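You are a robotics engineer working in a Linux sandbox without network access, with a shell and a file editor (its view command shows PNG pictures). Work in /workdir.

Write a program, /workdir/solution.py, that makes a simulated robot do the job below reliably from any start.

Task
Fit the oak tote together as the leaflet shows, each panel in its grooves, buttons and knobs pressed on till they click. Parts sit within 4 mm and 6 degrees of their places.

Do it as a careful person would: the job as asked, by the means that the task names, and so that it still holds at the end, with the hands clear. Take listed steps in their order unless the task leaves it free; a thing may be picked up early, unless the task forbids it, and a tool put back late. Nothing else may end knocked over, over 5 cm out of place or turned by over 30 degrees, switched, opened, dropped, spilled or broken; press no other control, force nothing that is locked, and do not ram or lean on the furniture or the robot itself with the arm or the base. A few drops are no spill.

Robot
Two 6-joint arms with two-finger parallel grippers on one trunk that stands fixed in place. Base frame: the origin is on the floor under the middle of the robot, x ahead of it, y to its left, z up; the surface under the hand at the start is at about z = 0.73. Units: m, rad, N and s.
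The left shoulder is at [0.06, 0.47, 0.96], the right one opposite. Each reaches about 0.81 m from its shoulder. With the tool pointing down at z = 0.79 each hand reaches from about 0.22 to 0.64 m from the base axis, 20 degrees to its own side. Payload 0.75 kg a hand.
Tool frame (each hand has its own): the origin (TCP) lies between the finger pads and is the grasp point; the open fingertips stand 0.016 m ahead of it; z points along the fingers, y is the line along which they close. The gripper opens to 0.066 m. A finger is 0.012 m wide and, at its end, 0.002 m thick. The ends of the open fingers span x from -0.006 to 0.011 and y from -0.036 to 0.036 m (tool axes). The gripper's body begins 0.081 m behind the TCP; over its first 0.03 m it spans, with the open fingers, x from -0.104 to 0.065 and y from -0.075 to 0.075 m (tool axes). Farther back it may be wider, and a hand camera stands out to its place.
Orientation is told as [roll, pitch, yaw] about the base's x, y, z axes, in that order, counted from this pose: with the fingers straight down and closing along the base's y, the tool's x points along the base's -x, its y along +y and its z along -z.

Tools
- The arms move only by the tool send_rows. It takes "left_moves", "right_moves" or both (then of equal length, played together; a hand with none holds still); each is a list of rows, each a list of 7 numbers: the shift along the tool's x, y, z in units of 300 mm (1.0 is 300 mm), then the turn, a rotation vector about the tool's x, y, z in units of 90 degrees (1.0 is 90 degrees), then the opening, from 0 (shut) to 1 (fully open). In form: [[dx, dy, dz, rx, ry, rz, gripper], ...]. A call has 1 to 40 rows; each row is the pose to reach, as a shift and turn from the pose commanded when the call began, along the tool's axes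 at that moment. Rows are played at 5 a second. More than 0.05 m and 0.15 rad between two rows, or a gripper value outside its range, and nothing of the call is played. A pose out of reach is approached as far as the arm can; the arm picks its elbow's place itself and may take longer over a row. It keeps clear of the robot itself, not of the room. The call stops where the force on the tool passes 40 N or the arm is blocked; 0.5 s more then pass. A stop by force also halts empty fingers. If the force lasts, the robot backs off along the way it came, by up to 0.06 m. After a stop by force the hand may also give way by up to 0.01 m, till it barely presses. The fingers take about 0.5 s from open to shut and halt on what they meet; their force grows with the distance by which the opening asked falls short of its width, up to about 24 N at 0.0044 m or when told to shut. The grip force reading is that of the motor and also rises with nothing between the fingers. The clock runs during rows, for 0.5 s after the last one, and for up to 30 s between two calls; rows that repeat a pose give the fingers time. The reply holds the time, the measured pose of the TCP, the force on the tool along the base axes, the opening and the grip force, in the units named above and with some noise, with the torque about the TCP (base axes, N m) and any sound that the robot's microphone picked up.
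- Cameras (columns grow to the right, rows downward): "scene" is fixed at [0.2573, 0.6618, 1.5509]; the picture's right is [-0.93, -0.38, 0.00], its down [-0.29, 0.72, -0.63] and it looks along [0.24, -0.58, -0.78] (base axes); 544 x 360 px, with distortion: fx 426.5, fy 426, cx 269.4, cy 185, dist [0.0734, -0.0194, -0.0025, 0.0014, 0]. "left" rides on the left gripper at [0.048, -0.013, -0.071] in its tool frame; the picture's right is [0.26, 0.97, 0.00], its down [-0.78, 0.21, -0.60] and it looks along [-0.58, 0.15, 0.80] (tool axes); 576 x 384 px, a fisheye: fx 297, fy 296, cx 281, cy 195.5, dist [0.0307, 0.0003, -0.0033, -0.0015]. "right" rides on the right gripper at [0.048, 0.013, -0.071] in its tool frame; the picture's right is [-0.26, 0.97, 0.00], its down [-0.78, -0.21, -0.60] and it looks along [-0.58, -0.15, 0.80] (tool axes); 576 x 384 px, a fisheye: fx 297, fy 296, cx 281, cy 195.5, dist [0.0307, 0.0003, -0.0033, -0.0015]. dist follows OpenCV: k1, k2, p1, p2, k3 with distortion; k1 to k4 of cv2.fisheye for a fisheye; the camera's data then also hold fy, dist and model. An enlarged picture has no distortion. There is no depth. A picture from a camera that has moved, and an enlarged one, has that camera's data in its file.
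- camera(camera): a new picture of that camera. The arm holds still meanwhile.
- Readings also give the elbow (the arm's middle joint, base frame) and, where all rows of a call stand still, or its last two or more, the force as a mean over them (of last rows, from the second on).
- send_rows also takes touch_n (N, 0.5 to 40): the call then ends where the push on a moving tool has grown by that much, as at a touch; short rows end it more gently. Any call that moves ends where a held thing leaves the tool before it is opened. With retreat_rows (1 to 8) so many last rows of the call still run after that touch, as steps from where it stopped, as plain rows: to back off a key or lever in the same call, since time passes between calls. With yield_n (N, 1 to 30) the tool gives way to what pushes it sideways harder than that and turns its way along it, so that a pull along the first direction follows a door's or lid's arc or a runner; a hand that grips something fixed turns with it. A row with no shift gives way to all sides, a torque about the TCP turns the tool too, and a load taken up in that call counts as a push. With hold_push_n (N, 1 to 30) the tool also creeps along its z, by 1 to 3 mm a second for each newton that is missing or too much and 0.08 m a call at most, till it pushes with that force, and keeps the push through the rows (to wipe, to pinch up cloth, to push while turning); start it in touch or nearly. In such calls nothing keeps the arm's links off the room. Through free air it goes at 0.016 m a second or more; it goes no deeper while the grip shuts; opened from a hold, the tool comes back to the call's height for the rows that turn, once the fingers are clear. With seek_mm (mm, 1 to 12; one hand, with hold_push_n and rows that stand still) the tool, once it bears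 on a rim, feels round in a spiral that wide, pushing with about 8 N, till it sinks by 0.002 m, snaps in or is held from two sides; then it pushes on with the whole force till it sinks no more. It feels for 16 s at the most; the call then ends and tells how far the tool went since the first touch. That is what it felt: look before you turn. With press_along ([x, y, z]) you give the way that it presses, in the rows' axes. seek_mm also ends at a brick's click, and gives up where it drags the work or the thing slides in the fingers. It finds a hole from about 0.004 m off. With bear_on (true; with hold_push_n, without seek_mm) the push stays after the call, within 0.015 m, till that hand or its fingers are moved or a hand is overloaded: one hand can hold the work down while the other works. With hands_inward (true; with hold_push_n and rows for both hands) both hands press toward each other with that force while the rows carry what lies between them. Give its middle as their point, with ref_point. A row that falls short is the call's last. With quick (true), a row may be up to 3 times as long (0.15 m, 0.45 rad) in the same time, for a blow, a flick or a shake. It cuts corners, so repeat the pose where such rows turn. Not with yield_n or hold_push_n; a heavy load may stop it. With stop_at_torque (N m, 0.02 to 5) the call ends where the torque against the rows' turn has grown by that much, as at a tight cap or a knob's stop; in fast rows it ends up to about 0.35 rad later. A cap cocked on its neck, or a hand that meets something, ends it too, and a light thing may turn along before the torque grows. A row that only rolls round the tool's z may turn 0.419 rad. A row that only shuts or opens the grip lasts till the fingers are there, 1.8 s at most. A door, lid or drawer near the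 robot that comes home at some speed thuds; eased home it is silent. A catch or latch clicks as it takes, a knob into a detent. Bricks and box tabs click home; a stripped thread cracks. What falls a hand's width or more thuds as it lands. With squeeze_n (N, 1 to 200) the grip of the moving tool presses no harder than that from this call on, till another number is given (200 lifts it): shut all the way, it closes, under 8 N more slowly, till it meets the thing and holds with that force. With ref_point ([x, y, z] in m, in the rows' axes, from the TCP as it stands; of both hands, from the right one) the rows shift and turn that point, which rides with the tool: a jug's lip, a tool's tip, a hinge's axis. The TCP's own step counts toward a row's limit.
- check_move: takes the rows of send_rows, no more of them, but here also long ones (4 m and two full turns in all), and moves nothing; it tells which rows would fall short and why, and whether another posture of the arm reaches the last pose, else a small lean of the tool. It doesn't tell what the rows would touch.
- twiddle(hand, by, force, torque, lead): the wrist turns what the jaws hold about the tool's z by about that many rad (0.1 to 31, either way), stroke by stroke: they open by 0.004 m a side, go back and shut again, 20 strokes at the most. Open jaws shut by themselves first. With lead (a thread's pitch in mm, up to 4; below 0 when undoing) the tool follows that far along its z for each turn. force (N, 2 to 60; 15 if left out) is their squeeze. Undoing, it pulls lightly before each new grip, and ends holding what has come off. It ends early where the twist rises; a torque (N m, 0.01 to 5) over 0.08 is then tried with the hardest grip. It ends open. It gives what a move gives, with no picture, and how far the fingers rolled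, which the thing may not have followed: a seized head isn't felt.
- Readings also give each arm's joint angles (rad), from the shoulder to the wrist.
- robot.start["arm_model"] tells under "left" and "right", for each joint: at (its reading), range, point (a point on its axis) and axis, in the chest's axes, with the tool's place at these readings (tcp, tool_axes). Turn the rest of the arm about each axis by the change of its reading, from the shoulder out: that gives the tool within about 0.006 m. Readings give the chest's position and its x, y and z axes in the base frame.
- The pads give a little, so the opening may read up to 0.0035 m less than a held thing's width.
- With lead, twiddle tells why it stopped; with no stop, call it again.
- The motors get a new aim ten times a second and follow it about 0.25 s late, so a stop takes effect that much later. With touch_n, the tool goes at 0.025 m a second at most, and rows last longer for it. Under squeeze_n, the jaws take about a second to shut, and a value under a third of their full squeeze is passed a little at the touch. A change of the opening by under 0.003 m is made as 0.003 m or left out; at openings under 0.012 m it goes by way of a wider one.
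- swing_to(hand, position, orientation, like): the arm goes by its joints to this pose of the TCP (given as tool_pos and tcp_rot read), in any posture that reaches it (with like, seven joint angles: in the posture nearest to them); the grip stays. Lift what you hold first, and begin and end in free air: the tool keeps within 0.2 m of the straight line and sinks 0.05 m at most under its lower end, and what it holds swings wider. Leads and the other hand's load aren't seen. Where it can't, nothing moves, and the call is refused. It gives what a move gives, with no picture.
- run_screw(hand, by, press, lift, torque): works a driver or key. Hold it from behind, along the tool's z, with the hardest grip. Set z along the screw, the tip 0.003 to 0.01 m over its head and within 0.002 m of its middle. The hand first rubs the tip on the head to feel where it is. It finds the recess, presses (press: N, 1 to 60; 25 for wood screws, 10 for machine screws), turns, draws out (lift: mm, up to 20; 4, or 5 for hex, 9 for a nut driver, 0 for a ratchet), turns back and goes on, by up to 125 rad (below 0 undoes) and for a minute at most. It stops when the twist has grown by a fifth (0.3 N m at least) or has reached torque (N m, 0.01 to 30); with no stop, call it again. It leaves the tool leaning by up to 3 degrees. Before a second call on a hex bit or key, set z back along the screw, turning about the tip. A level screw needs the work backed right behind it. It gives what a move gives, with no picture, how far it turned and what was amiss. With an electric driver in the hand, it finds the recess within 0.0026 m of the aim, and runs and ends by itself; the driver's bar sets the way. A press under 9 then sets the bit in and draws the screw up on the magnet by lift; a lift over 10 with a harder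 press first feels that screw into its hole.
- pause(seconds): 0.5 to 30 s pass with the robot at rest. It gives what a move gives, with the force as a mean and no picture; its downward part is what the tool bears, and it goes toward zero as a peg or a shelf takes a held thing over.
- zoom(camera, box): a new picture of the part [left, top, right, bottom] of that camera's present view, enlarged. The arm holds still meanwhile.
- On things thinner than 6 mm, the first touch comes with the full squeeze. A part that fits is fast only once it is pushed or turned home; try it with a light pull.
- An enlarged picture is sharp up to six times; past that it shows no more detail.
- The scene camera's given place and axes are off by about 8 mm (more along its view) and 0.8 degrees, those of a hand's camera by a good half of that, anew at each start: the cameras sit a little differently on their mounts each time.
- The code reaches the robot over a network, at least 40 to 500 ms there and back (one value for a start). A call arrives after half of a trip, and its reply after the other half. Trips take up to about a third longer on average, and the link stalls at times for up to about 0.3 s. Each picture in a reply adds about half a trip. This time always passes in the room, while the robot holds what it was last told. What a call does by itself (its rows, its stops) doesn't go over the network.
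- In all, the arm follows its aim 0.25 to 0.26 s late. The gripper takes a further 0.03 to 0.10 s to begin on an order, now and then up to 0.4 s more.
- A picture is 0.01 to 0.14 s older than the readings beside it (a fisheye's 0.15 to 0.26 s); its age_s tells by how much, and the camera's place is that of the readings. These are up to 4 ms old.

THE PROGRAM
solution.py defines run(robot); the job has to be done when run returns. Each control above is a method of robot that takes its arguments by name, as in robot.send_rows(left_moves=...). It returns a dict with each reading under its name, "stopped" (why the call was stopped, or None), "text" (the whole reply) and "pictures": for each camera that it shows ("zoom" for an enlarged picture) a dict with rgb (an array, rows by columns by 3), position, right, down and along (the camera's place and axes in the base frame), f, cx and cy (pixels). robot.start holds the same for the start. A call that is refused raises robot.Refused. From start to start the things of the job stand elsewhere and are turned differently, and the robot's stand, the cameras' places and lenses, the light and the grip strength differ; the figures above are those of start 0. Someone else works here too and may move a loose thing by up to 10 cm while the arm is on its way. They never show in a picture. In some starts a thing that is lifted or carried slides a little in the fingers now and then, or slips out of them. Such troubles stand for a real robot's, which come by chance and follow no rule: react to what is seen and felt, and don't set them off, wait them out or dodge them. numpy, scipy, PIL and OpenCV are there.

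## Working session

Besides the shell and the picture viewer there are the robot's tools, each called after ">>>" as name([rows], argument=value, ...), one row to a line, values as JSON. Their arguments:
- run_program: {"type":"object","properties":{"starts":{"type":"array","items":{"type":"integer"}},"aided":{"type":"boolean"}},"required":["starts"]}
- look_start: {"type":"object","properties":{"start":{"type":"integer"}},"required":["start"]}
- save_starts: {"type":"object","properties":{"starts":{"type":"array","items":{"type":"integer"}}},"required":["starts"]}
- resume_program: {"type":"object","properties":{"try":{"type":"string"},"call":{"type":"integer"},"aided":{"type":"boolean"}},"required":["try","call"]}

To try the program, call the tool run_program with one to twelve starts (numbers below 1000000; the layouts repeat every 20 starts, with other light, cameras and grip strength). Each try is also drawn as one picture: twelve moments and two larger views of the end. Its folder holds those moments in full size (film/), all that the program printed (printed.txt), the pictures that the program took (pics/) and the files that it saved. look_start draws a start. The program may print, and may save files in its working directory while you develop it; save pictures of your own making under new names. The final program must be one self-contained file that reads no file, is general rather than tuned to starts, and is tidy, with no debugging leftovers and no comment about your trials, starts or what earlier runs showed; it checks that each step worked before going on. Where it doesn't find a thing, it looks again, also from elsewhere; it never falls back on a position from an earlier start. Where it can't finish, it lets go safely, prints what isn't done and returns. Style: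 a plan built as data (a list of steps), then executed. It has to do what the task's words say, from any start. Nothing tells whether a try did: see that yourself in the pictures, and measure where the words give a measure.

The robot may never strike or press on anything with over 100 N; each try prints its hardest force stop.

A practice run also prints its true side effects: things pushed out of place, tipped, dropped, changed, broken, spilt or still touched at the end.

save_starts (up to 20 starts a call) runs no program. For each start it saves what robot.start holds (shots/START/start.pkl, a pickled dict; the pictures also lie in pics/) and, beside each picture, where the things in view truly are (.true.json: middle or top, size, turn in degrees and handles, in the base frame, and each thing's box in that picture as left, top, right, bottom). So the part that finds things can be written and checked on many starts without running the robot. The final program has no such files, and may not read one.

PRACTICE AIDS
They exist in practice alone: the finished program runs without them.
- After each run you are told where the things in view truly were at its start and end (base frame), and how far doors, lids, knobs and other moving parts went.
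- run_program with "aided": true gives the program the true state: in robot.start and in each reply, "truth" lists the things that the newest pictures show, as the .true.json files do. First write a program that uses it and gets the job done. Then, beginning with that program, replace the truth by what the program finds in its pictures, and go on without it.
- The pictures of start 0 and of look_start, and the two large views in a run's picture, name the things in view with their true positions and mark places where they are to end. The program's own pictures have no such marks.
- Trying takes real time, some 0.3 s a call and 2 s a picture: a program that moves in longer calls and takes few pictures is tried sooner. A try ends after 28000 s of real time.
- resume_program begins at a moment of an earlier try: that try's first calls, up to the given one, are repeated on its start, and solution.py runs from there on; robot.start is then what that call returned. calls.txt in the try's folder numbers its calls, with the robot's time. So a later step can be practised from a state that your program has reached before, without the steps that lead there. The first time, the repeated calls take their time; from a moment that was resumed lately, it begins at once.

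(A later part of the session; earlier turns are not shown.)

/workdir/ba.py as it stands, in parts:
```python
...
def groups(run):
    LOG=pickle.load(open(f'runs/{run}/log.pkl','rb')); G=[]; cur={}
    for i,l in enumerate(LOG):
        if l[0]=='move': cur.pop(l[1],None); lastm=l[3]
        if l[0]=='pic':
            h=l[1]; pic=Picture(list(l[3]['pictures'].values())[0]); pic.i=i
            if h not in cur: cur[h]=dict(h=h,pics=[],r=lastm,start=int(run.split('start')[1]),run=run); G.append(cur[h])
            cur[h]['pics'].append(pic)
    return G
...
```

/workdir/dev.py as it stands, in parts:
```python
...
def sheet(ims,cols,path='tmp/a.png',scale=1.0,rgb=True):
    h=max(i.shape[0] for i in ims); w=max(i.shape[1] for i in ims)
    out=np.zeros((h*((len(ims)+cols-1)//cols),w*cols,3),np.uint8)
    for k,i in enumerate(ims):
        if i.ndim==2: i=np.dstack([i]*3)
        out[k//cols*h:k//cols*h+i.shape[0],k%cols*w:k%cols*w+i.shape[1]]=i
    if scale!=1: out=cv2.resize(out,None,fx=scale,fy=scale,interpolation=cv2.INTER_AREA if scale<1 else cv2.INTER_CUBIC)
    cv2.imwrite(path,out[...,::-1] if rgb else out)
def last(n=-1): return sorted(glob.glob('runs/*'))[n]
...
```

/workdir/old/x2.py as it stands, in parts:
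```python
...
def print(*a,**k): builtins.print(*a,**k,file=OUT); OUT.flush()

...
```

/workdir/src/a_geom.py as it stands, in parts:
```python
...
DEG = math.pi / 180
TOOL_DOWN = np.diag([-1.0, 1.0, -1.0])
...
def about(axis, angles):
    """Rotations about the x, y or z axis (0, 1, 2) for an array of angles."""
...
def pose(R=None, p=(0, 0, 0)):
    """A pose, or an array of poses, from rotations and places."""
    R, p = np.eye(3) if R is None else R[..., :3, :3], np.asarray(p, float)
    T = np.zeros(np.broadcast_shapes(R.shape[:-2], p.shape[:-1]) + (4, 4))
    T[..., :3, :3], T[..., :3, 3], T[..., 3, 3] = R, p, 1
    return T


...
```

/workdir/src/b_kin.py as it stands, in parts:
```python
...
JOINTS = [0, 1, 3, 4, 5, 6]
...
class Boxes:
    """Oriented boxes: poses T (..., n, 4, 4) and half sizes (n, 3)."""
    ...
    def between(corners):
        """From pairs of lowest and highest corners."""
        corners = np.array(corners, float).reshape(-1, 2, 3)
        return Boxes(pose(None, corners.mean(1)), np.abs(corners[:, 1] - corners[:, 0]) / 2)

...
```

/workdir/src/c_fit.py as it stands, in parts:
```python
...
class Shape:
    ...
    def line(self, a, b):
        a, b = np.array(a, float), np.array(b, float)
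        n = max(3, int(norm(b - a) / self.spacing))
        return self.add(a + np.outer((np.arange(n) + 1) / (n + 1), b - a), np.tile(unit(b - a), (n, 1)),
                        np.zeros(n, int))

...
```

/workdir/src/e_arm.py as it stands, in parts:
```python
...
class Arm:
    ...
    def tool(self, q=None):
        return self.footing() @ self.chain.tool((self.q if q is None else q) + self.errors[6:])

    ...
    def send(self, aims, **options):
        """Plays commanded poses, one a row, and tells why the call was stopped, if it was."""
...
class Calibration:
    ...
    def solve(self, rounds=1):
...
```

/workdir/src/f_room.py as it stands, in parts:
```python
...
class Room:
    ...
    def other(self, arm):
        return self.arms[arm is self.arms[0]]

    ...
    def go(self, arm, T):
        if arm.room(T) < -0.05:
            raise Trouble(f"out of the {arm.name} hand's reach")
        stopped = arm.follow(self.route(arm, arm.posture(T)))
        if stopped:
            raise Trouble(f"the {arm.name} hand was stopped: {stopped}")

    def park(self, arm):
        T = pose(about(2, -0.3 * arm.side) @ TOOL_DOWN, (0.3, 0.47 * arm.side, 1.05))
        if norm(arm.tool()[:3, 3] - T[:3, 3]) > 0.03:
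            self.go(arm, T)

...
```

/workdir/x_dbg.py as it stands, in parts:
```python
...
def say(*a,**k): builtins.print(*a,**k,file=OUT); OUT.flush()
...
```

```bash
cd /workdir; cat src/f_room.py src/g_find.py src/h_plan.py src/i_hands.py
```

```text
# --------------------------------------------------------------------------------------
# The room: what stands where, and ways through it
# --------------------------------------------------------------------------------------
TABLE = 0.73
UP = EZ


class Room:
    def __init__(self, robot):
        self.arms = [Arm(robot, "left"), Arm(robot, "right")]
        self.things = []
        self.furniture = Boxes.between([[(0.2, -1, 0), (1.2, 1, TABLE + 0.21)], [(0.66, -1, 0), (1.2, 1, 1.1)]])

    def other(self, arm):
        return self.arms[arm is self.arms[0]]

    def all(self, kind):
        return [thing for thing in self.things if thing.kind == kind]

    def standing(self, without=()):
        return [thing for thing in self.things if thing not in without and all(thing is not a.held for a in self.arms)]

    def obstacles(self, arm=None, without=()):
        """All that `arm` must keep clear of; with no arm, all but the robot."""
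        boxes = self.furniture
        for thing in self.standing(without):
            boxes += thing.shape.bulk.at(thing.T)
        if arm:
            other = self.other(arm)
            boxes += other.boxes(other.q, load=other.held not in without)
        return boxes

    def solids(self, without=()):
        return [thing.solid() for thing in self.things if thing not in without]

    def raised(self, arm, q, height):
        """A posture with the hand that much higher, drawn in as far as its reach demands."""
        T = arm.tool(q)
        inward = unit((arm.chain.shoulder - T[:3, 3]) * (1, 1, 0))
        options = arm.posture(moved(T, UP * height + np.outer([0, 0.02, 0.04, 0.07, 0.1, 0.15], inward)))
        fit = (arm.chain.room(options) > 0) & (np.abs(options - q).max(1) < 1.5)
        return options[fit.argmax()] if fit.any() else q

    def route(self, arm, goal, margin=0.016):
        """Postures that lead to the goal with the margin kept, or as much of it as the ends allow."""
        start, obstacles = arm.want, self.obstacles(arm)
        ends = arm.boxes(np.array([start, goal])).gap(obstacles)
        heights = (0.03, 0.07, 0.12, 0.18)
        firsts = [start] + [self.raised(arm, start, h) for h in heights]
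        lasts = [goal] + [self.raised(arm, goal, h) for h in heights]
        ways = [np.array([start, a, b, goal]) for a in firsts for b in lasts]
        rng, middle = np.random.default_rng(0), self.raised(arm, (start + goal) / 2, 0.12)
        for _ in range(60):
            via = middle + rng.normal(size=6) * (0.3, 0.25, 0.25, 0.4, 0.3, 0.4)
            if arm.chain.room(via) > 0:
                ways.append(np.array([start, firsts[rng.integers(4)], via, lasts[rng.integers(4)], goal]))
        weights = np.array([0.6, 0.6, 0.45, 0.2, 0.25, 0.12])
        lengths = [np.linalg.norm(np.diff(way, axis=0) * weights, axis=1) for way in ways]
        best, best_lack = None, 1.0
        for k in np.argsort([part.sum() for part in lengths]):
            run = np.r_[0, np.cumsum(lengths[k] + 1e-9)]
            at = np.linspace(0, run[-1], 2 + int(run[-1] / 0.01))
            path = np.column_stack([np.interp(at, run, ways[k][:, j]) for j in range(6)])
            needed = np.minimum(margin, np.minimum(ends[0] + 0.2 * at, ends[1] + 0.2 * at[::-1]) - MM)
            lack = (needed - arm.boxes(path).gap(obstacles, margin)).max()
            if lack < best_lack:
                best, best_lack = path, lack
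            if lack <= 0:
                break
        if best_lack > 0.4 * margin:
            raise Trouble(f"no free way for the {arm.name} hand")
        return best

    def go(self, arm, T):
        if arm.room(T) < -0.05:
            raise Trouble(f"out of the {arm.name} hand's reach")
        stopped = arm.follow(self.route(arm, arm.posture(T)))
        if stopped:
            raise Trouble(f"the {arm.name} hand was stopped: {stopped}")

    def park(self, arm):
        T = pose(about(2, -0.3 * arm.side) @ TOOL_DOWN, (0.3, 0.47 * arm.side, 1.05))
        if norm(arm.tool()[:3, 3] - T[:3, 3]) > 0.03:
            self.go(arm, T)

    def viewpoint(self, arm, target, distance, heading, tilt, roll=0.0):
        """The free tool pose nearest to the wish from which the camera looks at the target."""
        grid = np.array(list(itertools.product((0, 0.03, 0.06, 0.1, 0.15, 0.2), np.arange(-6, 7) * 15 * DEG,
                                               np.arange(-3, 6) * 10 * DEG)))
        sight = about(2, heading + grid[:, 1]) @ about(1, -(tilt + grid[:, 2])) @ TOOL_DOWN @ about(2, roll)
        R = sight @ about(1, 12 * DEG)
        T = pose(R, target - sight[:, :, 2] * (distance + grid[:, :1]) - R @ arm.mount[:3, 3])
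        q = arm.posture(T)
        cost = np.sum((grid / (0.06, 30 * DEG, 15 * DEG)) ** 2, 1)
        order = [k for k in np.argsort(cost) if arm.chain.room(q[k]) > 0.1]
        obstacles = self.obstacles(arm)
        for part in np.array_split(order, 1 + len(order) // 30):
            free = part[arm.boxes(q[part]).gap(obstacles) > 0.025] if len(part) else []
            if len(free):
                return T[free[0]]
        return None


# --------------------------------------------------------------------------------------
# Finding the base board, and calibrating the arms on it
# --------------------------------------------------------------------------------------
def board_guesses(pic):
    """Places of the base board that fit the dark spots in a picture to its six holes."""
    z = TABLE + MAT + BOARD
    xy = np.stack(np.meshgrid(np.arange(0.2, 0.85, 1.5 * MM), np.arange(-0.6, 0.6, 1.5 * MM), indexing="ij"), -1)
    uv = pic.project(np.dstack([xy, np.full(xy.shape[:2], z)]))
    light = sample(pic.tone()[..., 0], uv)
    dark = cv2.blur(cv2.morphologyEx(light, cv2.MORPH_BLACKHAT, np.ones((13, 13), np.uint8)), (7, 7))
    peaks = (dark == cv2.dilate(dark, np.ones((15, 15), np.uint8))) & (dark > 0.25) & pic.inside(uv, 4)
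    spots = (xy[peaks] @ (1, 1j))[np.argsort(-dark[peaks])[:40]]
    holes = np.array(HOLES) @ (1, 1j)
    guesses = []
    for a, b in itertools.permutations(spots, 2):
        if abs(abs(b - a) / PITCH - 1) < 0.1:
            for i, j in ((0, 1), (0, 3), (1, 4), (1, 2)):
                turn = (b - a) / (holes[j] - holes[i])
                centre = a - holes[i] * turn
                misses = np.abs((centre + holes * turn)[:, None] - spots).min(1)
                guesses.append((np.maximum(1 - (misses / (12 * MM)) ** 2, 0).sum(), centre, turn))
    kept = []
    for votes, centre, turn in sorted(guesses, key=lambda g: -g[0]):
        if votes > 3.3 and len(kept) < 3 and all(abs(centre - T[:2, 3] @ (1, 1j)) > 0.03 for T in kept):
            kept.append(upright((centre.real, centre.imag, z), wrap(np.angle(turn), math.pi)))
    return kept


def sight_board(pic):
    """The fit of the base board in a picture from an uncalibrated camera, and its pose there."""
    fits = [(Fit([pic], [(SHAPES["base"], T)], [], T[:3, 3], spread((5, 5, 12), (2.5, 2.5, 2)), 200), T)
            for T in board_guesses(pic)]
    found, T = max(fits, key=lambda f: f[0].support, default=(None, None))
    return (found, found.motion @ T) if found and found.score > 0.4 and found.support > 18 else (None, None)


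# --------------------------------------------------------------------------------------
# Choosing grasps: which hand picks a part up, whether it is passed on, and which hand fits it
# --------------------------------------------------------------------------------------
PINCH = np.array([3, 0, 7]) * MM   # the middle of the pads' touch, in the tool's frame
STANDOFF = 45 * MM
NEVER = 1e3
TILTS = (-45, -30, -15, 0, 15, 25, 35, 45, 55, 65, 90, 115, 140)


def grasp(point, heading, tilt, roll=0):
    R = about(0, roll * DEG) @ about(2, heading * DEG) @ about(1, -tilt * DEG) @ TOOL_DOWN
    return pose(R, np.array(point) * MM - R @ PINCH)


def backed(T, distance):
    return T @ shift(z=-distance)


class Handling:
    """The grasps of one kind of part, as tool poses in its frame, with what each costs when fitting the part."""

    def __init__(self, kind, grasps, width, slack, lift, travel, turns):
        self.width, self.opening, self.lift, self.travel = width * MM, (width + 2 * slack) * MM, lift * MM, travel * MM
        self.turns = upright((0, 0, 0), np.arange(turns) * 2 * math.pi / turns)
        G, costs = (np.array(x) for x in zip(*grasps))
        fits = Boxes.between(BODY_BOXES).at(G).gap(SHAPES[kind].bulk) > 6 * MM
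        self.G, self.costs = G[fits], costs[fits]
        self.partners = {}

    def beside(self, G):
        """Which grasps the other hand can take, and be left with, while one hand holds by G."""
        key = np.round(G, 4).tobytes()
        if key not in self.partners:
            open_hand, shut_hand = hand_boxes(self.opening), hand_boxes(self.width)
            giver = shut_hand.at(G) + open_hand.at(G)
            gaps = open_hand.at(np.array([backed(self.G, d) for d in (0, 0.02, STANDOFF)])).gap(giver, 0.01).min(0)
            leaving = open_hand.at(backed(G, 0.02)) + open_hand.at(backed(G, STANDOFF))
            self.partners[key] = np.minimum(gaps, shut_hand.at(self.G).gap(leaving, 0.01))
        return self.partners[key]


def post_grasps(heights):
    return [(grasp((0, 0, h), a, t), h / 60 + (abs(t - 25) / 40) ** 2 + (t < 0))
            for a in (0, 90, 180, 270) for t in TILTS for h in heights]


def cap_grasps(height):
    return [(grasp((0, 0, height), a, t), (abs(t - 15) / 35) ** 2)
            for a in range(0, 360, 15) for t in (-20, 0, 10, 20, 30, 40, 50)]


HANDLING = {
    "tall post": Handling("tall post", post_grasps((30, 65, 95, 122)), 26, 10, 30, 30, 2),
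    "corner post": Handling("corner post", post_grasps((14, 35, 55)), 26, 10, 30, 30, 1),
    "panel": Handling("panel", [(grasp((x, 0, z), a, t), abs(x) / 40 + (abs(t - 15) / 40) ** 2 + (t < 0))
                                for a in (0, 180) for t in TILTS for x in (-28, -14, 0, 14, 28) for z in (-15, 16)],
                      6, 9, 45, 80, 2),
    "bar": Handling("bar", [(grasp((x, 0, 0), a, t, roll), abs(x) / 30 + (abs(t - 15) / 40) ** 2 + (t < 0))
                            for a in (0, 180) for t in TILTS[:-2] for x in (-58, -25, 0, 25, 58)
                            for roll in (0, 90, 180, 270)], 26, 10, 25, 40, 2),
    "button": Handling("button", cap_grasps(11.5), 32, 9, 25, 22, 24),
    "knob": Handling("knob", cap_grasps(15), 26, 9, 25, 22, 24),
}
MEETING_TURNS = pose(Rotation.random(900, random_state=0).as_matrix())
MEETING_POINTS = [(x, y, z) for x in (0.32, 0.4) for y in (-0.1, 0, 0.1) for z in (0.98, 1.05)]


class Planner:
    def __init__(self, room):
        self.room = room

    def access(self, arm, thing, tools, rise, margin=2 * MM, spare=0.03):
        """Cost of working with the tool at each of these poses: coming in open, and going up by `rise` shut."""
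        how, costs = HANDLING[thing.kind], np.full(len(tools), NEVER)
        q = arm.posture(np.array([tools, backed(tools, STANDOFF / 2), backed(tools, STANDOFF),
                                  moved(tools, UP * rise / 2), moved(tools, UP * rise)]))
        room = arm.chain.room(q).min(0)
        ok = (room > spare) & (np.ptp(q, axis=0).max(-1) < 0.9)
        if ok.any():
            obstacles = self.room.obstacles(without=[thing])
            gap = np.minimum(arm.boxes(q[:3, ok], how.opening, False).gap(obstacles, 0.012).min(0),
                             arm.boxes(q[3:, ok], how.width, False).gap(obstacles, 0.012).min(0))
            costs[ok] = np.where(gap > margin, (1 - gap / 0.012) ** 2 + 2 * np.maximum(1 - room[ok] / 0.3, 0) ** 2, NEVER)
        return costs

    def picks(self, arm, thing):
        how = HANDLING[thing.kind]
        return self.access(arm, thing, thing.T @ how.G, how.lift, 0.0)

    def fits(self, arm, thing, targets):
        """For each grasp, the least cost of fitting the part at one of the targets, and which that is."""
        how = HANDLING[thing.kind]
        tools = (targets[:, None] @ how.G).reshape(-1, 4, 4)
        costs = self.access(arm, thing, tools, how.travel).reshape(len(targets), -1) + how.costs
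        return costs.min(0), costs.argmin(0)

    def meeting(self, giver, thing, given, taken):
        """The part's pose in the air at which the other hand can take it over, or None."""
        taker, how = self.room.other(giver), HANDLING[thing.kind]
        middle = (given[:3, 3] + taken[:3, 3]) / 2
        T = np.concatenate([pose(MEETING_TURNS, p - MEETING_TURNS[:, :3, :3] @ middle) for p in MEETING_POINTS])
        cost, postures = np.zeros(len(T)), []
        for arm, G in ((giver, given), (taker, taken)):
            q = arm.posture(np.array([T @ G, backed(T @ G, STANDOFF)]))
            room = arm.chain.room(q).min(0)
            cost += np.where((room > 0.12) & (np.abs(q[1] - q[0]).max(1) < 0.6), 0, NEVER)
            cost += 0.15 * (q[0, :, 3] ** 2 + q[0, :, 5] ** 2) + 3 * np.maximum(0.5 - room, 0)
            postures.append(q)
        obstacles = self.room.obstacles(without=[thing])
        for k in np.argsort(cost)[:25]:
            if cost[k] >= NEVER:
                break
            a, b = giver.boxes(postures[0][:, k], how.opening, False), taker.boxes(postures[1][:, k], how.opening, False)
            if min(x.gap(obstacles).min() for x in (a, b, thing.shape.bulk.at(T[k]))) > 0.025:
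                return T[k]
        return None


# --------------------------------------------------------------------------------------
# Looking closely, picking up and letting go
# --------------------------------------------------------------------------------------
class Hands:
    def __init__(self, room):
        self.room = room

    def locate(self, things, pics, cov, pivot=None, guesses=60):
        """Fits things that move as one to the pictures, without changing where they are taken to be."""
        pivot = things[0].middle() if pivot is None else pivot
        return Fit(pics, [thing.solid() for thing in things], self.room.solids(things), pivot, cov, guesses)

    def inspect(self, arm, pics, doubt=1.0):
        """Finds how the held part sits in the hand."""
        tool = arm.tool(pics[-1].q)
        arm.held.T = tool @ arm.hold
        cov = spread((2.5 * doubt, 0.7, 2.5 * doubt), (1.2, 3 * doubt, 1.2), tool)
        found = self.locate([arm.held], pics, cov, apply(tool, PINCH), 100)
        arm.held.T = found.motion @ arm.held.T
        arm.hold = inv(tool) @ arm.held.T
        return found
```

```bash
cd /workdir; cat x_dbg.py x_com.py x_cal.py x_e1.py mk.sh load.py vs.py dev.py t_feas.py; head -c 1500 x_truth.py; ls runs
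```

```text
import builtins, pickle, time
OUT=open('out.txt','w')
def say(*a,**k): builtins.print(*a,**k,file=OUT); OUT.flush()
np.set_printoptions(precision=1,suppress=True,linewidth=200)
def tw(v): return np.r_[v[:3]*1e3,v[3:]/DEG]
NSH=[0]
def show(name,pic,movers,solids=()):
    im=pic.rgb.copy()
    for col,m in zip([(0,255,0),(0,255,255),(255,0,255),(255,255,0)]*9,movers):
        P,uv,n,ids=edge_points(pic,[m],[x for x in movers if x is not m]+list(solids),100000)
        u=np.round(uv).astype(int); im[u[:,1],u[:,0]]=col
    NSH[0]+=1; cv2.putText(im,f'{NSH[0]} {name}',(4,16),0,.55,(255,255,255),1)
    cv2.imwrite(f'v{NSH[0]:03d}.jpg',im[...,::-1],[1,92])
KIND={'corner post':'corner post','tall post':'tall post','ply panel':'panel','carrying bar':'bar','red button':'button'}
def calibrate(room):
    cal=None; target=np.array([.48,-.05,.76])
    for arm in room.arms:
        s=arm.side; mine=[]
        room.park(room.other(arm))
        for d,hd,ti,ro in [(.36,-30,20,0),(.33,0,25,25),(.3,-80,35,-20),(.3,-45,45,30),(.3,-10,45,-35)]:
            T=room.viewpoint(arm,target,d,hd*s*DEG,ti*DEG,ro*s*DEG)
            if T is None: continue
            room.go(arm,T); pic=arm.picture(target,.42); mine.append(pic)
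            if len(mine)==1: arm.find_mount([pic,arm.picture(apply(arm.tool(),[0,0,0]),.11)])
            f,seen=sight_board(pic)
            if f:
                if cal is None: base=Thing('base',upright(seen[:3,3],yaw_of(seen))); cal=Calibration(room.arms,base)
                cal.add(pic,f,seen); cal.solve(6); target=base.T[:3,3]
    room.park(room.arms[1])
    return cal
def from_truth(room,cal,start):
    B=cal.base.T; room.things=[cal.base]; d=SHIFT[start%20]; W=B@shift(-.48-d[0],-.01-d[1],-.7587); S=W@shift(*d)
    room.things+=[Thing('stand',S@shift(.435,.258,.7586)),Thing('rack',S@shift(.45,-.23,.7392))]
    for k,x,y,z,a in TRUTH[start%20]:
        off={'corner post':.0485-.0162,'tall post':.0925-.0162,'button':.009}.get(k,0)
        room.things.append(Thing(k,W@upright((x,y,z-off),a*DEG)))
    room.furniture=Boxes.between([[(.2,-1,0),(1.2,1,.73)],[(.95,-1,0),(1.2,1,2)]]).at(W)+Boxes.between([(.2809,-.3874,.7),(.6378,.4085,.7392)]).at(S)
    room.furniture+=Boxes.between([(0,-.25,0),(.02,.25,.3)]).at(S@pose(about(1,25*DEG),(.665,0,.73)))
SHIFT={**{i:(0,0,0) for i in(0,1,9,11,13,14,15)},**{i:(0,-.1,0) for i in(2,8,10)},16:(0,-.15,0),3:(0,-.2,0),18:(0,-.2,0),**{i:(.05,-.05,0) for i in(4,5,6,7,12)},17:(.05,.05,0),19:(.05,-.1,0)}
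def targets_of(base,kind):
    B=base.T; p=PITCH/2
    if kind=='tall post': return [B@upright((x,0,0),math.pi/2) for x in(p,-p)]
    if kind=='corner post': return [B@upright((x*p,y*PITCH,0),a*DEG) for x,y,a in((1,1,180),(1,-1,90),(-1,1,270),(-1,-1,0))]
    if kind=='panel': return [B@upright((x*p,y*p,.0355),math.pi/2) for x in(1,-1) for y in(1,-1)]+[B@upright((0,y*PITCH,.0355),0) for y in(1,-1)]
    if kind=='button': return [B@upright((x*p,y*PITCH,CORNER_BODY),0) for x in(1,-1) for y in(1,-1)]
    if kind=='bar': return [B@upright((0,0,TALL_BODY+BAR_HALF[2]),0)]
    if kind=='knob': return [B@upright((x,0,TALL_BODY+2*BAR_HALF[2]),0) for x in(p,-p)]
def gname(G):
    z=G[:3,2]; return f'p{apply(G,PINCH)*1e3} z{z} t{math.degrees(math.acos(-z[2])):.0f}{"u" if G[2,0]<=1e-6 else "o"}'
def brief(arm):
    r=arm.reply; n=arm.name
    extra=[l for l in r['text'].split('\n') if not l.startswith(('t:','left_','right_','chest','left j','right j'))]
    return f"t{r['t']} F{r[n+'_contact_force']} gap {r[n+'_finger_gap']*1e3:.1f} gf {r[n+'_grip_force']} {extra}"
def xpick(H,arm,thing,G):
    room=H.room; how=HANDLING[thing.kind]; arm.opening=how.opening
    room.go(arm,backed(thing.T@G,STANDOFF))
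    pic=arm.picture(thing.middle(),thing.size()*1.3+.02)
    f=H.locate([thing],[pic],spread((3,3,1.5),(.7,.7,3)),guesses=150); thing.T=f.motion@thing.T
    say('pick fit',tw(f.twist),round(f.score,2),round(f.support)); show('pick',pic,[thing.solid()],room.solids([thing]))
    T=thing.T@G; arm.slide(backed(T,.03),backed(T,.012),learn=.8); arm.slide(T,learn=.8)
    say('at',tw(untwist(inv(T)@arm.tool())),brief(arm))
    arm.grip(0,5); say('shut',tw(untwist(inv(T)@arm.tool())),brief(arm))
    arm.held=thing; arm.hold=inv(arm.tool())@thing.T; arm.hold[1,3]=inv(G)[1,3]
    arm.slide(moved(arm.tool(arm.want),UP*how.lift)); say('lifted',brief(arm))
    xinspect(H,arm,[arm.picture(thing.middle(),thing.size()*1.15)])
def xinspect(H,arm,pics,name='hold',doubt=1.):
    old=arm.hold; f=H.inspect(arm,pics,doubt); say(name,tw(untwist(arm.hold@inv(old),PINCH)),round(f.score,2),round(f.support),'sd',tw(np.sqrt(np.diag(f.cov)))*10)
    if name=='hold': show(name,pics[-1],[arm.held.solid()])
def run(robot):
    room=Room(robot); MOV=[]
    oldf=Arm.follow
    def follow(s,*a,**k):
        r=oldf(s,*a,**{**k,'learn':0}); MOV.append((s.name,s.want,s.q,s.drive,s.chain.solve(s.aim),-s.chain.jacobian(s.q)[2])); return r
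    Arm.follow=follow
    pics=[]; cal=None
    for arm in room.arms:
        room.park(arm)
        T=arm.chain.tool(arm.q); e=Rotation.from_matrix(T[:3,:3]@TOOL_DOWN).as_euler('xyz')
        arm.note(robot.swing_to(hand=arm.name,position=T[:3,3].tolist(),orientation=e.tolist(),like=arm.reply[arm.name+'_joint angles'])); arm.want=arm.q; arm.aim=T
    target=np.array([.48,-.05,.76])
    for arm in room.arms:
        s=arm.side; mine=[]
        for d,hd,ti,ro in [(.36,-30,20,0),(.33,0,25,25),(.3,-80,35,-20),(.3,-45,45,30),(.3,-10,45,-35),(.28,-60,10,0)]:
            T=room.viewpoint(arm,target,d,hd*s*DEG,ti*DEG,ro*s*DEG)
            if T is None: say('no view'); continue
            room.go(arm,T); pic=arm.picture(target,.42); mine.append(pic)
            if len(mine)==1:
                extra=arm.picture(apply(arm.tool(),[0,0,0]),.11); f=arm.find_mount([pic,extra]); say('mount',tw(f.twist),round(f.score,2),np.sqrt(np.diag(f.cov))*1e3)
            t0=time.time(); f,seen=sight_board(pic)
            say(arm.name,T[:3,3]*1e3,arm.q/DEG,'miss',tw(untwist(arm.tool()@inv(T),T[:3,3])),'f',pic.f[0],time.time()-t0)
            if f:
                if cal is None:
                    base=Thing('base',upright(seen[:3,3],yaw_of(seen))); cal=Calibration(room.arms,base)
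                say('  seen',tw(untwist(seen@inv(base.T),base.T[:3,3])),round(f.score,2),round(f.support))
                show('base',pic,[(base.shape,seen)]); cal.add(pic,f,seen); cal.solve(6); target=base.T[:3,3]
        pics+=mine
        f=arm.find_mount(mine); say('mount',tw(f.twist),round(f.score,2),np.sqrt(np.diag(f.cov))*1e3)
        rng=np.random.default_rng(1)
        for i in range(22):
            T=room.viewpoint(arm,np.array([rng.uniform(.35,.65),rng.uniform(-.1,.4)*s,.85]),.17,rng.uniform(-90,0)*s*DEG,rng.uniform(0,60)*DEG)
            if T is not None: room.go(arm,T)
        room.park(arm)
    cal.solve(6)
    for arm in room.arms: say(arm.name,tw(arm.errors[:6]),arm.errors[6:]/DEG)
    say('base',base.T[:3,3]*1e3,yaw_of(base.T)/DEG)
    for arm,q,seen,info in cal.sightings:
        tool=arm.tool(q); r=untwist(tool@arm.mount@seen@inv(base.T),tool[:3,3]); say(tw(r)*[1,1,1,10,10,10],round(r@info@r,1),tw(np.sqrt(np.diag(np.linalg.inv(info))))*[1,1,1,10,10,10])
    pickle.dump(MOV,open('mov.pkl','wb'))
def run(robot):
    room=Room(robot); cal=calibrate(room); from_truth(room,cal,0); pl=Planner(room); H=Hands(room); base=cal.base
    arm=room.arms[0]; best=(NEVER,)
    for th in room.all('corner post'):
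        p=pl.picks(arm,th)
        for T in targets_of(base,th.kind):
            c=pl.fits(arm,th,T[None])[0]+p; k=c.argmin()
            if c[k]<best[0]: best=(c[k],th,T,HANDLING[th.kind].G[k])
    c,th,goal,G=best; say(c,th.T[:3,3]*1e3,goal[:3,3]*1e3,gname(G))
    xpick(H,arm,th,G)
    tip=shift(z=-TENON_LENGTH)
    def look(name):
        nonlocal goal
        pics=[arm.picture(apply(goal,[0,0,.02]),.2),arm.picture(apply(th.T,[0,0,-.008]),.075)]
        xinspect(H,arm,pics,'  in hand',.5)
        f=H.locate([base],pics,spread(1.5,.3),goal[:3,3]); seen=f.motion@goal
        say(name,'base',tw(f.twist),round(f.score,2),'tip rel hole',tw(untwist(inv(seen)@th.T@tip)))
        show(name,pics[1],[th.solid(),(base.shape,f.motion@base.T)]); return seen
    def at(seen,dx,dy,z): return seen@shift(dx*MM,dy*MM,z*MM)@inv(tip)@inv(arm.hold)
    room.go(arm,at(goal,0,0,20)); arm.slide(at(goal,0,0,10))
    seen=look('hover')
    for mode,dx,dy in [('p',0,0),('p',1,0),('p',0,1),('p',-1.7,0),('p',0,-1.7),('s',1.5,1.5),('s',-2.5,0),('s',0,2.5)]:
        say('====',mode,dx,dy)
        arm.settle(at(seen,dx,dy,4),-UP,.4*MM); say('settled',tw(untwist(inv(seen)@th.T@tip)),brief(arm))
        if mode=='p':
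            for z in(-3,-6):
                arm.slide(at(seen,dx,dy,z),pace=.003,learn=0); say('down',z,tw(untwist(inv(seen)@th.T@tip)),brief(arm))
        else:
            arm.slide(at(seen,dx,dy,0),pace=.003,learn=0); say('down',tw(untwist(inv(seen)@th.T@tip)),brief(arm))
            arm.send([arm.aim]*3,hold_push_n=8,seek_mm=5,press_along=(arm.aim[:3,:3].T@-UP).tolist()); say('seek',tw(untwist(inv(seen)@th.T@tip)),brief(arm))
        look('after')
        arm.slide(moved(arm.tool(),UP*(.012-(inv(seen)@th.T@tip)[2,3]))); arm.slide(at(seen,0,0,12)); seen=look('hover')
#!/bin/bash
cd /workdir; cat src/*.py "$@" > solution.py; python -m py_compile solution.py; date +%T
from dev import *
for _f in sorted(glob.glob('/workdir/src/*.py')): exec(compile(open(_f).read(),_f,'exec'))
# usage: vs.py run|-1 cols scale n1 n2 ... (or a-b): sheet of the overlay pictures
from dev import *
run=sys.argv[1]; run=last(int(run)) if run[0]=='-' else sorted(glob.glob(f'runs/{run}*'))[0]
ns=[]
for a in sys.argv[4:]:
    ns+=list(range(int(a.split('-')[0]),int(a.split('-')[-1])+1))
ims=[cv2.imread(f'{run}/v{n:03d}.jpg') for n in ns if os.path.exists(f'{run}/v{n:03d}.jpg')]
sheet(ims,int(sys.argv[2]),scale=float(sys.argv[3]),rgb=False)
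import pickle,glob,os,json,sys
import numpy as np, cv2
np.set_printoptions(precision=4,suppress=True,linewidth=160)
def sheet(ims,cols,path='tmp/a.png',scale=1.0,rgb=True):
    h=max(i.shape[0] for i in ims); w=max(i.shape[1] for i in ims)
    out=np.zeros((h*((len(ims)+cols-1)//cols),w*cols,3),np.uint8)
    for k,i in enumerate(ims):
        if i.ndim==2: i=np.dstack([i]*3)
        out[k//cols*h:k//cols*h+i.shape[0],k%cols*w:k%cols*w+i.shape[1]]=i
    if scale!=1: out=cv2.resize(out,None,fx=scale,fy=scale,interpolation=cv2.INTER_AREA if scale<1 else cv2.INTER_CUBIC)
    cv2.imwrite(path,out[...,::-1] if rgb else out)
def last(n=-1): return sorted(glob.glob('runs/*'))[n]
def draw(pic,items,solids=(),scale=1,col=(0,255,0),im=None,g=None):
    if im is None: im=cv2.resize(pic.rgb,None,fx=scale,fy=scale,interpolation=cv2.INTER_CUBIC)
    if items:
        P,uv,n,ids=g['edge_points'](pic,items,solids,100000)
        for u in np.round((uv+.5)*scale-.5).astype(int):
            if 0<=u[1]<im.shape[0] and 0<=u[0]<im.shape[1]: im[u[1],u[0]]=col
    return im
from load import *
exec(open('x_truth.py').read()+open('x_com.py').read())
import time,types
np.set_printoptions(precision=0,suppress=True)
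for st in map(int,sys.argv[1:]):
    robot=types.SimpleNamespace(start=pickle.load(open(f'shots/{st}/start.pkl','rb')))
    room=Room(robot); d=SHIFT[st]; cal=types.SimpleNamespace(base=Thing('base',shift(.48+d[0],.01+d[1],.7587))); from_truth(room,cal,st)
    pl=Planner(room); room.things=[t for t in room.things if t.kind in('base','stand','rack','panel')]
    print('START',st,d)
    for kind in('tall post','corner post','panel','button','bar','knob'):
        for T in targets_of(cal.base,kind):
            th=Thing(kind,T); how=HANDLING[kind]; s=''; t0=time.time()
            for arm in room.arms:
                c,w=pl.fits(arm,th,T@how.turns); k=c.argmin(); G=how.turns[w[k]]@how.G[k]; tool=T@G
                s+=f' | {arm.name[0]} {(c<NEVER).sum():3d} '+(f'{c[k]:.1f} p{(apply(tool,PINCH)-T[:3,3])*1e3} az{math.degrees(math.atan2(-tool[1,0],-tool[0,0])):.0f} t{math.degrees(math.asin(-tool[2,0])):.0f}' if c[k]<NEVER else '')
            print(f'{kind:11}',(T[:2,3]-cal.base.T[:2,3])*1e3,s,f'{time.time()-t0:.2f}')
            room.things.append(th)
            if kind=='panel': room.things.remove(room.all('panel')[0])
TRUTH={0: [('corner post', 0.591, 0.397, 0.787, -169.0), ('corner post', 0.593, 0.229, 0.787, 108.0), ('corner post', 0.356, 0.16, 0.787, -177.0), ('corner post', 0.533, 0.177, 0.787, -68.0), ('tall post', 0.52, 0.225, 0.835, -90.0), ('tall post', 0.52, 0.291, 0.835, -90.0), ('panel', 0.335, -0.23, 0.778, -90.0), ('panel', 0.381, -0.23, 0.778, -90.0), ('panel', 0.427, -0.23, 0.778, -90.0), ('panel', 0.473, -0.23, 0.778, -90.0), ('panel', 0.519, -0.23, 0.778, -90.0), ('panel', 0.565, -0.23, 0.778, -90.0), ('bar', 0.307, -0.034, 0.749, 59.0), ('button', 0.274, 0.323, 0.746, -153.0), ('button', 0.631, 0.167, 0.748, -100.0), ('button', 0.379, 0.342, 0.748, -111.0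)], 1: [('corner post', 0.571, 0.217, 0.787, -99.0), ('corner post', 0.44, 0.457, 0.754, 147.0), ('corner post', 0.629, 0.241, 0.787, -39.0), ('corner post', 0.271, 0.362, 0.778, -55.0), ('tall post', 0.52, 0.225, 0.835, -90.0), ('tall post', 0.52, 0.291, 0.835, -90.0), ('panel', 0.335, -0.23, 0.778, -90.0), ('panel', 0.381, -0.23, 0.778, -90.0), ('panel', 0.427, -0.23, 0.778, -90.0), ('panel', 0.473, -0.23, 0.778, -90.0), ('panel', 0.519, -0.23, 0.778, -90.0), ('panel', 0.565, -0.23, 0.778, -90.0), ('bar', 0.342, -0.07, 0.749, 112.0), ('button', 0.409, 0.186, 0.748, -28.0), ('button', 0.303, 0.288, 0.748, 88.0), ('button', 0.605, 0.359, 0.748, 87.0)], 2: [('corner post', 0.307, -0.138, 0.787, -28.0), ('corner post', 0.296, 0.326, 0.778, 145.0), ('corner post', 0.495, 0.357, 0.752, 83.0), ('corner post', 0.306, -0.029, 0.002_start1
003_start0
004_start0
005_start0
005_start13
005_start9
006_start0
006_start12
007_start9
008_start9
009_start0
010_start0
```

View /workdir/start0/pics/000_scene.png

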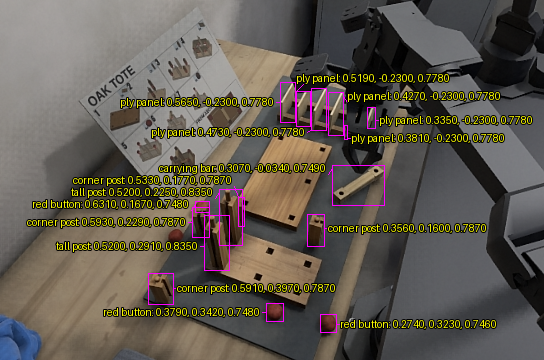

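```bash
cd /workdir; stat -c '%y %n' runs/005_start*/calls.txt runs/005_start*/ runs/006_start*/calls.txt; cat > x_e2.py <<'EOF'
def run(robot):
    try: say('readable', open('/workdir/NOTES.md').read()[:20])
    except Exception as e: say('no read', e)
    import os; say(os.getcwd(), os.listdir('.'), os.cpu_count())
    room=Room(robot); LOG=[]
    room.furniture=Boxes.between([[(.2,-1,0),(1.2,1,.86)],[(.72,-1,0),(1.2,1,1.1)]])
    for arm in room.arms:
        room.park(room.other(arm)); s=arm.side
        for x,y,az,t in[(.42,.13,-45,25),(.53,.02,-45,45),(.42,.0,-90,30)]:
            T=pose(about(2,az*s*DEG)@about(1,-t*DEG)@TOOL_DOWN,(x,y*s,.94))
            if arm.room(T)<0.03: say('skip',x,y); continue
            room.go(arm,T); c0=arm.chain.solve(arm.aim); rec=[]
            def put(c,n=2):
                arm.send([arm.chain.tool(c)]*n); rec.append((c.copy(),arm.q.copy()))
            # triangle waves on all joints, small steps
            amp=np.array([8,22,18,16,16,16])*1e-3
            for u in list(np.arange(1,7)/6)+list(1-np.arange(1,13)/6)+list(-1+np.arange(1,13)/6):
                put(c0+amp*u)
            LOG.append((arm.name,rec)); put(c0); arm.want=arm.q
    pickle.dump(LOG,open('log.pkl','wb'))
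EOF
./mk.sh x_dbg.py x_e2.py
```

```text
1970-01-01 00:00:00.000000000 +0000 runs/005_start0/calls.txt
1970-01-01 00:00:00.000000000 +0000 runs/005_start13/calls.txt
1970-01-01 00:00:00.000000000 +0000 runs/005_start9/calls.txt
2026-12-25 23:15:55.848653806 +0000 runs/005_start0/
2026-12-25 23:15:51.496654001 +0000 runs/005_start13/
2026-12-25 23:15:52.544653954 +0000 runs/005_start9/
1970-01-01 00:00:00.000000000 +0000 runs/006_start0/calls.txt
1970-01-01 00:00:00.000000000 +0000 runs/006_start12/calls.txt
23:59:12
```

>>> run_program(starts=[0])

```text
start 0: the program ran to its end; ended at 281 s after 194 calls; force stops 0; side effects: none; picture: runs/011_start0/film.png
truly, at the start (base frame, m): corner post middle [0.591, 0.397, 0.787], turned -169.0 degrees; corner post middle [0.593, 0.229, 0.787], turned 108.0 degrees; corner post middle [0.356, 0.16, 0.787], turned -177.0 degrees; corner post middle [0.533, 0.177, 0.787], turned -68.0 degrees; tall post middle [0.52, 0.225, 0.835], turned -90.0 degrees; tall post middle [0.52, 0.291, 0.835], turned -90.0 degrees; ply panel middle [0.335, -0.23, 0.778], turned -90.0 degrees; ply panel middle [0.381, -0.23, 0.778], turned -90.0 degrees; ply panel middle [0.427, -0.23, 0.778], turned -90.0 degrees; ply panel middle [0.473, -0.23, 0.778], turned -90.0 degrees; ply panel middle [0.519, -0.23, 0.778], turned -90.0 degrees; ply panel middle [0.565, -0.23, 0.778], turned -90.0 degrees; carrying bar middle [0.307, -0.034, 0.749], turned 59.0 degrees; red button middle [0.274, 0.323, 0.746], turned -153.0 degrees; red button middle [0.631, 0.167, 0.748], turned -100.0 degrees; red button middle [0.379, 0.342, 0.748], turned -111.0 degrees
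truly, at the end (base frame, m): corner post middle [0.591, 0.397, 0.787], turned -169.0 degrees; corner post middle [0.593, 0.229, 0.787], turned 108.0 degrees; corner post middle [0.356, 0.16, 0.787], turned -177.0 degrees; corner post middle [0.533, 0.177, 0.787], turned -68.0 degrees; tall post middle [0.52, 0.225, 0.835], turned -90.0 degrees; tall post middle [0.52, 0.291, 0.835], turned -90.0 degrees; ply panel middle [0.335, -0.23, 0.778], turned -90.0 degrees; ply panel middle [0.381, -0.23, 0.778], turned -90.0 degrees; ply panel middle [0.427, -0.23, 0.778], turned -90.0 degrees; ply panel middle [0.473, -0.23, 0.778], turned -90.0 degrees; ply panel middle [0.519, -0.23, 0.778], turned -90.0 degrees; ply panel middle [0.565, -0.23, 0.778], turned -90.0 degrees; carrying bar middle [0.307, -0.034, 0.749], turned 59.0 degrees; red button middle [0.274, 0.323, 0.746], turned -153.0 degrees; red button middle [0.631, 0.167, 0.748], turned -100.0 degrees; red button middle [0.379, 0.342, 0.748], turned -111.0 degrees
```

```bash
cd /workdir; cat runs/011*/out.txt; python -c "import matplotlib; print(matplotlib.__version__)"; cat > tmp/p.py <<'EOF'
import sys; sys.path.insert(0,'/workdir')
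from dev import *
L=pickle.load(open(last()+'/log.pkl','rb'))
rows=[]
for name,rec in L:
    c=np.array([r[0] for r in rec]); q=np.array([r[1] for r in rec])
    for j in range(6):
        im=np.full((200,200,3),255,np.uint8); x=(c[:,j]-c[11,j])*1e3; y=(q[:,j]-c[11,j])*1e3; m=y.mean()
        P=np.c_[100+x*4,100-(y-m)*4].astype(int)
        for g in range(-20,21,5): cv2.line(im,(100+g*4,0),(100+g*4,199),(230,230,230)); cv2.line(im,(0,100+g*4),(199,100+g*4),(230,230,230))
        for k in range(len(P)-1): cv2.line(im,tuple(P[k]),tuple(P[k+1]),(255,0,0) if k<6 else (0,150,0) if k<17 else (0,0,255)); cv2.circle(im,tuple(P[k]),2,(0,0,0))
        cv2.putText(im,f'{name[0]} j{j} {m:.0f}',(2,12),0,.45,(0,0,0)); rows.append(im)
sheet(rows,6)
EOF
python tmp/p.py
```

```text
readable # NOTES (keep up to 
/workdir/runs/011_start0 ['.link', 'solution.py', 'printed.txt', 'out.txt', 'pics'] 2Traceback (most recent call last):
  File "<string>", line 1, in <module>
    import matplotlib; print(matplotlib.__version__)
    ^^^^^^^^^^^^^^^^^
ModuleNotFoundError: No module named 'matplotlib'
```

View /workdir/tmp/a.png

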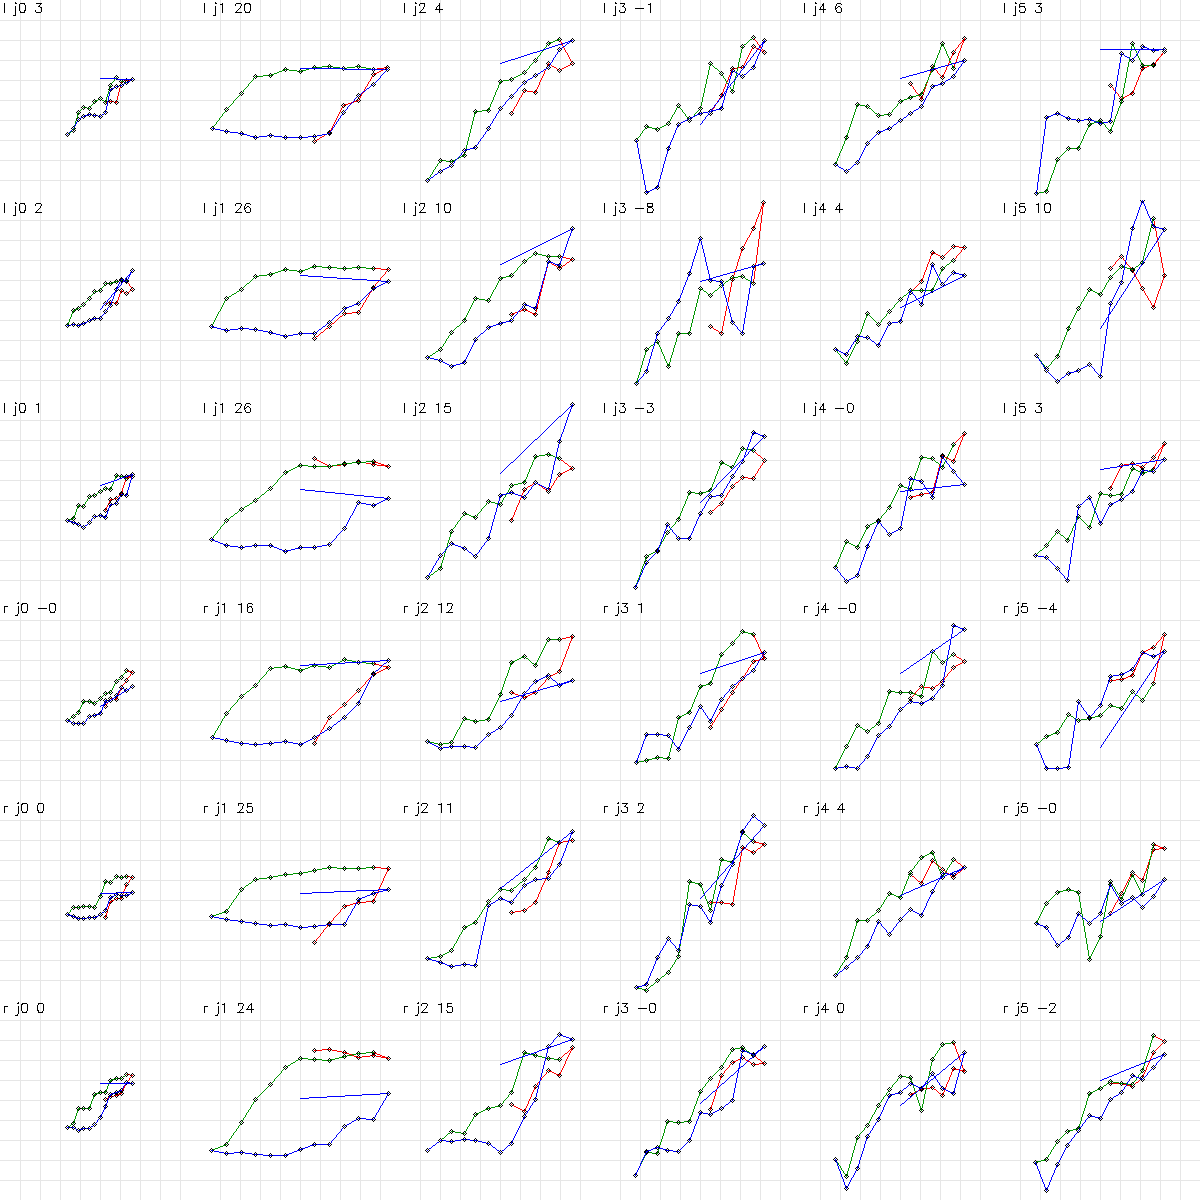

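```bash
cd /workdir; cat > x_e2.py <<'EOF'
def run(robot):
    room=Room(robot); LOG=[]
    room.furniture=Boxes.between([[(.2,-1,0),(1.2,1,.86)],[(.72,-1,0),(1.2,1,1.1)]])
    for arm in room.arms[:1]:
        room.park(room.other(arm)); s=arm.side
        for x,y,az,t in[(.42,.13,-45,25),(.53,.02,-45,45)]:
            T=pose(about(2,az*s*DEG)@about(1,-t*DEG)@TOOL_DOWN,(x,y*s,.94))
            room.go(arm,T); c0=arm.chain.solve(arm.aim); rec=[]
            def put(c,n=2):
                arm.send([arm.chain.tool(c)]*n); r=arm.reply; rec.append((c.copy(),arm.q.copy(),np.array(r['left_joint angles'])[JOINTS],r['left_tool_pos'],r['left_tcp_rot']))
            for k in range(6): put(c0)
            amp=np.array([8,22,18,16,16,16])*1e-3
            for u in list(np.arange(1,7)/6)+list(1-np.arange(1,13)/6): put(c0+amp*u)
            for k in range(4): put(c0-amp,6)
            amp2=np.array([0,0,18,0,0,0])*1e-3
            for u in list(np.arange(1,13)/6): put(c0-amp+amp2*u)
            LOG.append((arm.name,rec)); put(c0); arm.want=arm.q
            for c,q,j,p,r in rec: say((c-c0)*1e3,(q-c0)*1e3,(j-c0)*1e3,np.array(p)*1e3,np.array(r)*1e3)
            say()
    say(arm.reply['text']); say({k:v for k,v in arm.reply.items() if k not in('text','pictures')})
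EOF
./mk.sh x_dbg.py x_e2.py
```

```text
00:01:20
```

>>> run_program(starts=[0])

```text
start 0: the program ran to its end; ended at 128 s after 85 calls; force stops 0; side effects: none; picture: runs/012_start0/film.png
truly, at the start (base frame, m): corner post middle [0.591, 0.397, 0.787], turned -169.0 degrees; corner post middle [0.593, 0.229, 0.787], turned 108.0 degrees; corner post middle [0.356, 0.16, 0.787], turned -177.0 degrees; corner post middle [0.533, 0.177, 0.787], turned -68.0 degrees; tall post middle [0.52, 0.225, 0.835], turned -90.0 degrees; tall post middle [0.52, 0.291, 0.835], turned -90.0 degrees; ply panel middle [0.335, -0.23, 0.778], turned -90.0 degrees; ply panel middle [0.381, -0.23, 0.778], turned -90.0 degrees; ply panel middle [0.427, -0.23, 0.778], turned -90.0 degrees; ply panel middle [0.473, -0.23, 0.778], turned -90.0 degrees; ply panel middle [0.519, -0.23, 0.778], turned -90.0 degrees; ply panel middle [0.565, -0.23, 0.778], turned -90.0 degrees; carrying bar middle [0.307, -0.034, 0.749], turned 59.0 degrees; red button middle [0.274, 0.323, 0.746], turned -153.0 degrees; red button middle [0.631, 0.167, 0.748], turned -100.0 degrees; red button middle [0.379, 0.342, 0.748], turned -111.0 degrees
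truly, at the end (base frame, m): corner post middle [0.591, 0.397, 0.787], turned -169.0 degrees; corner post middle [0.593, 0.229, 0.787], turned 108.0 degrees; corner post middle [0.356, 0.16, 0.787], turned -177.0 degrees; corner post middle [0.533, 0.177, 0.787], turned -68.0 degrees; tall post middle [0.52, 0.225, 0.835], turned -90.0 degrees; tall post middle [0.52, 0.291, 0.835], turned -90.0 degrees; ply panel middle [0.335, -0.23, 0.778], turned -90.0 degrees; ply panel middle [0.381, -0.23, 0.778], turned -90.0 degrees; ply panel middle [0.427, -0.23, 0.778], turned -90.0 degrees; ply panel middle [0.473, -0.23, 0.778], turned -90.0 degrees; ply panel middle [0.519, -0.23, 0.778], turned -90.0 degrees; ply panel middle [0.565, -0.23, 0.778], turned -90.0 degrees; carrying bar middle [0.307, -0.034, 0.749], turned 59.0 degrees; red button middle [0.274, 0.323, 0.746], turned -153.0 degrees; red button middle [0.631, 0.167, 0.748], turned -100.0 degrees; red button middle [0.379, 0.342, 0.748], turned -111.0 degrees
```

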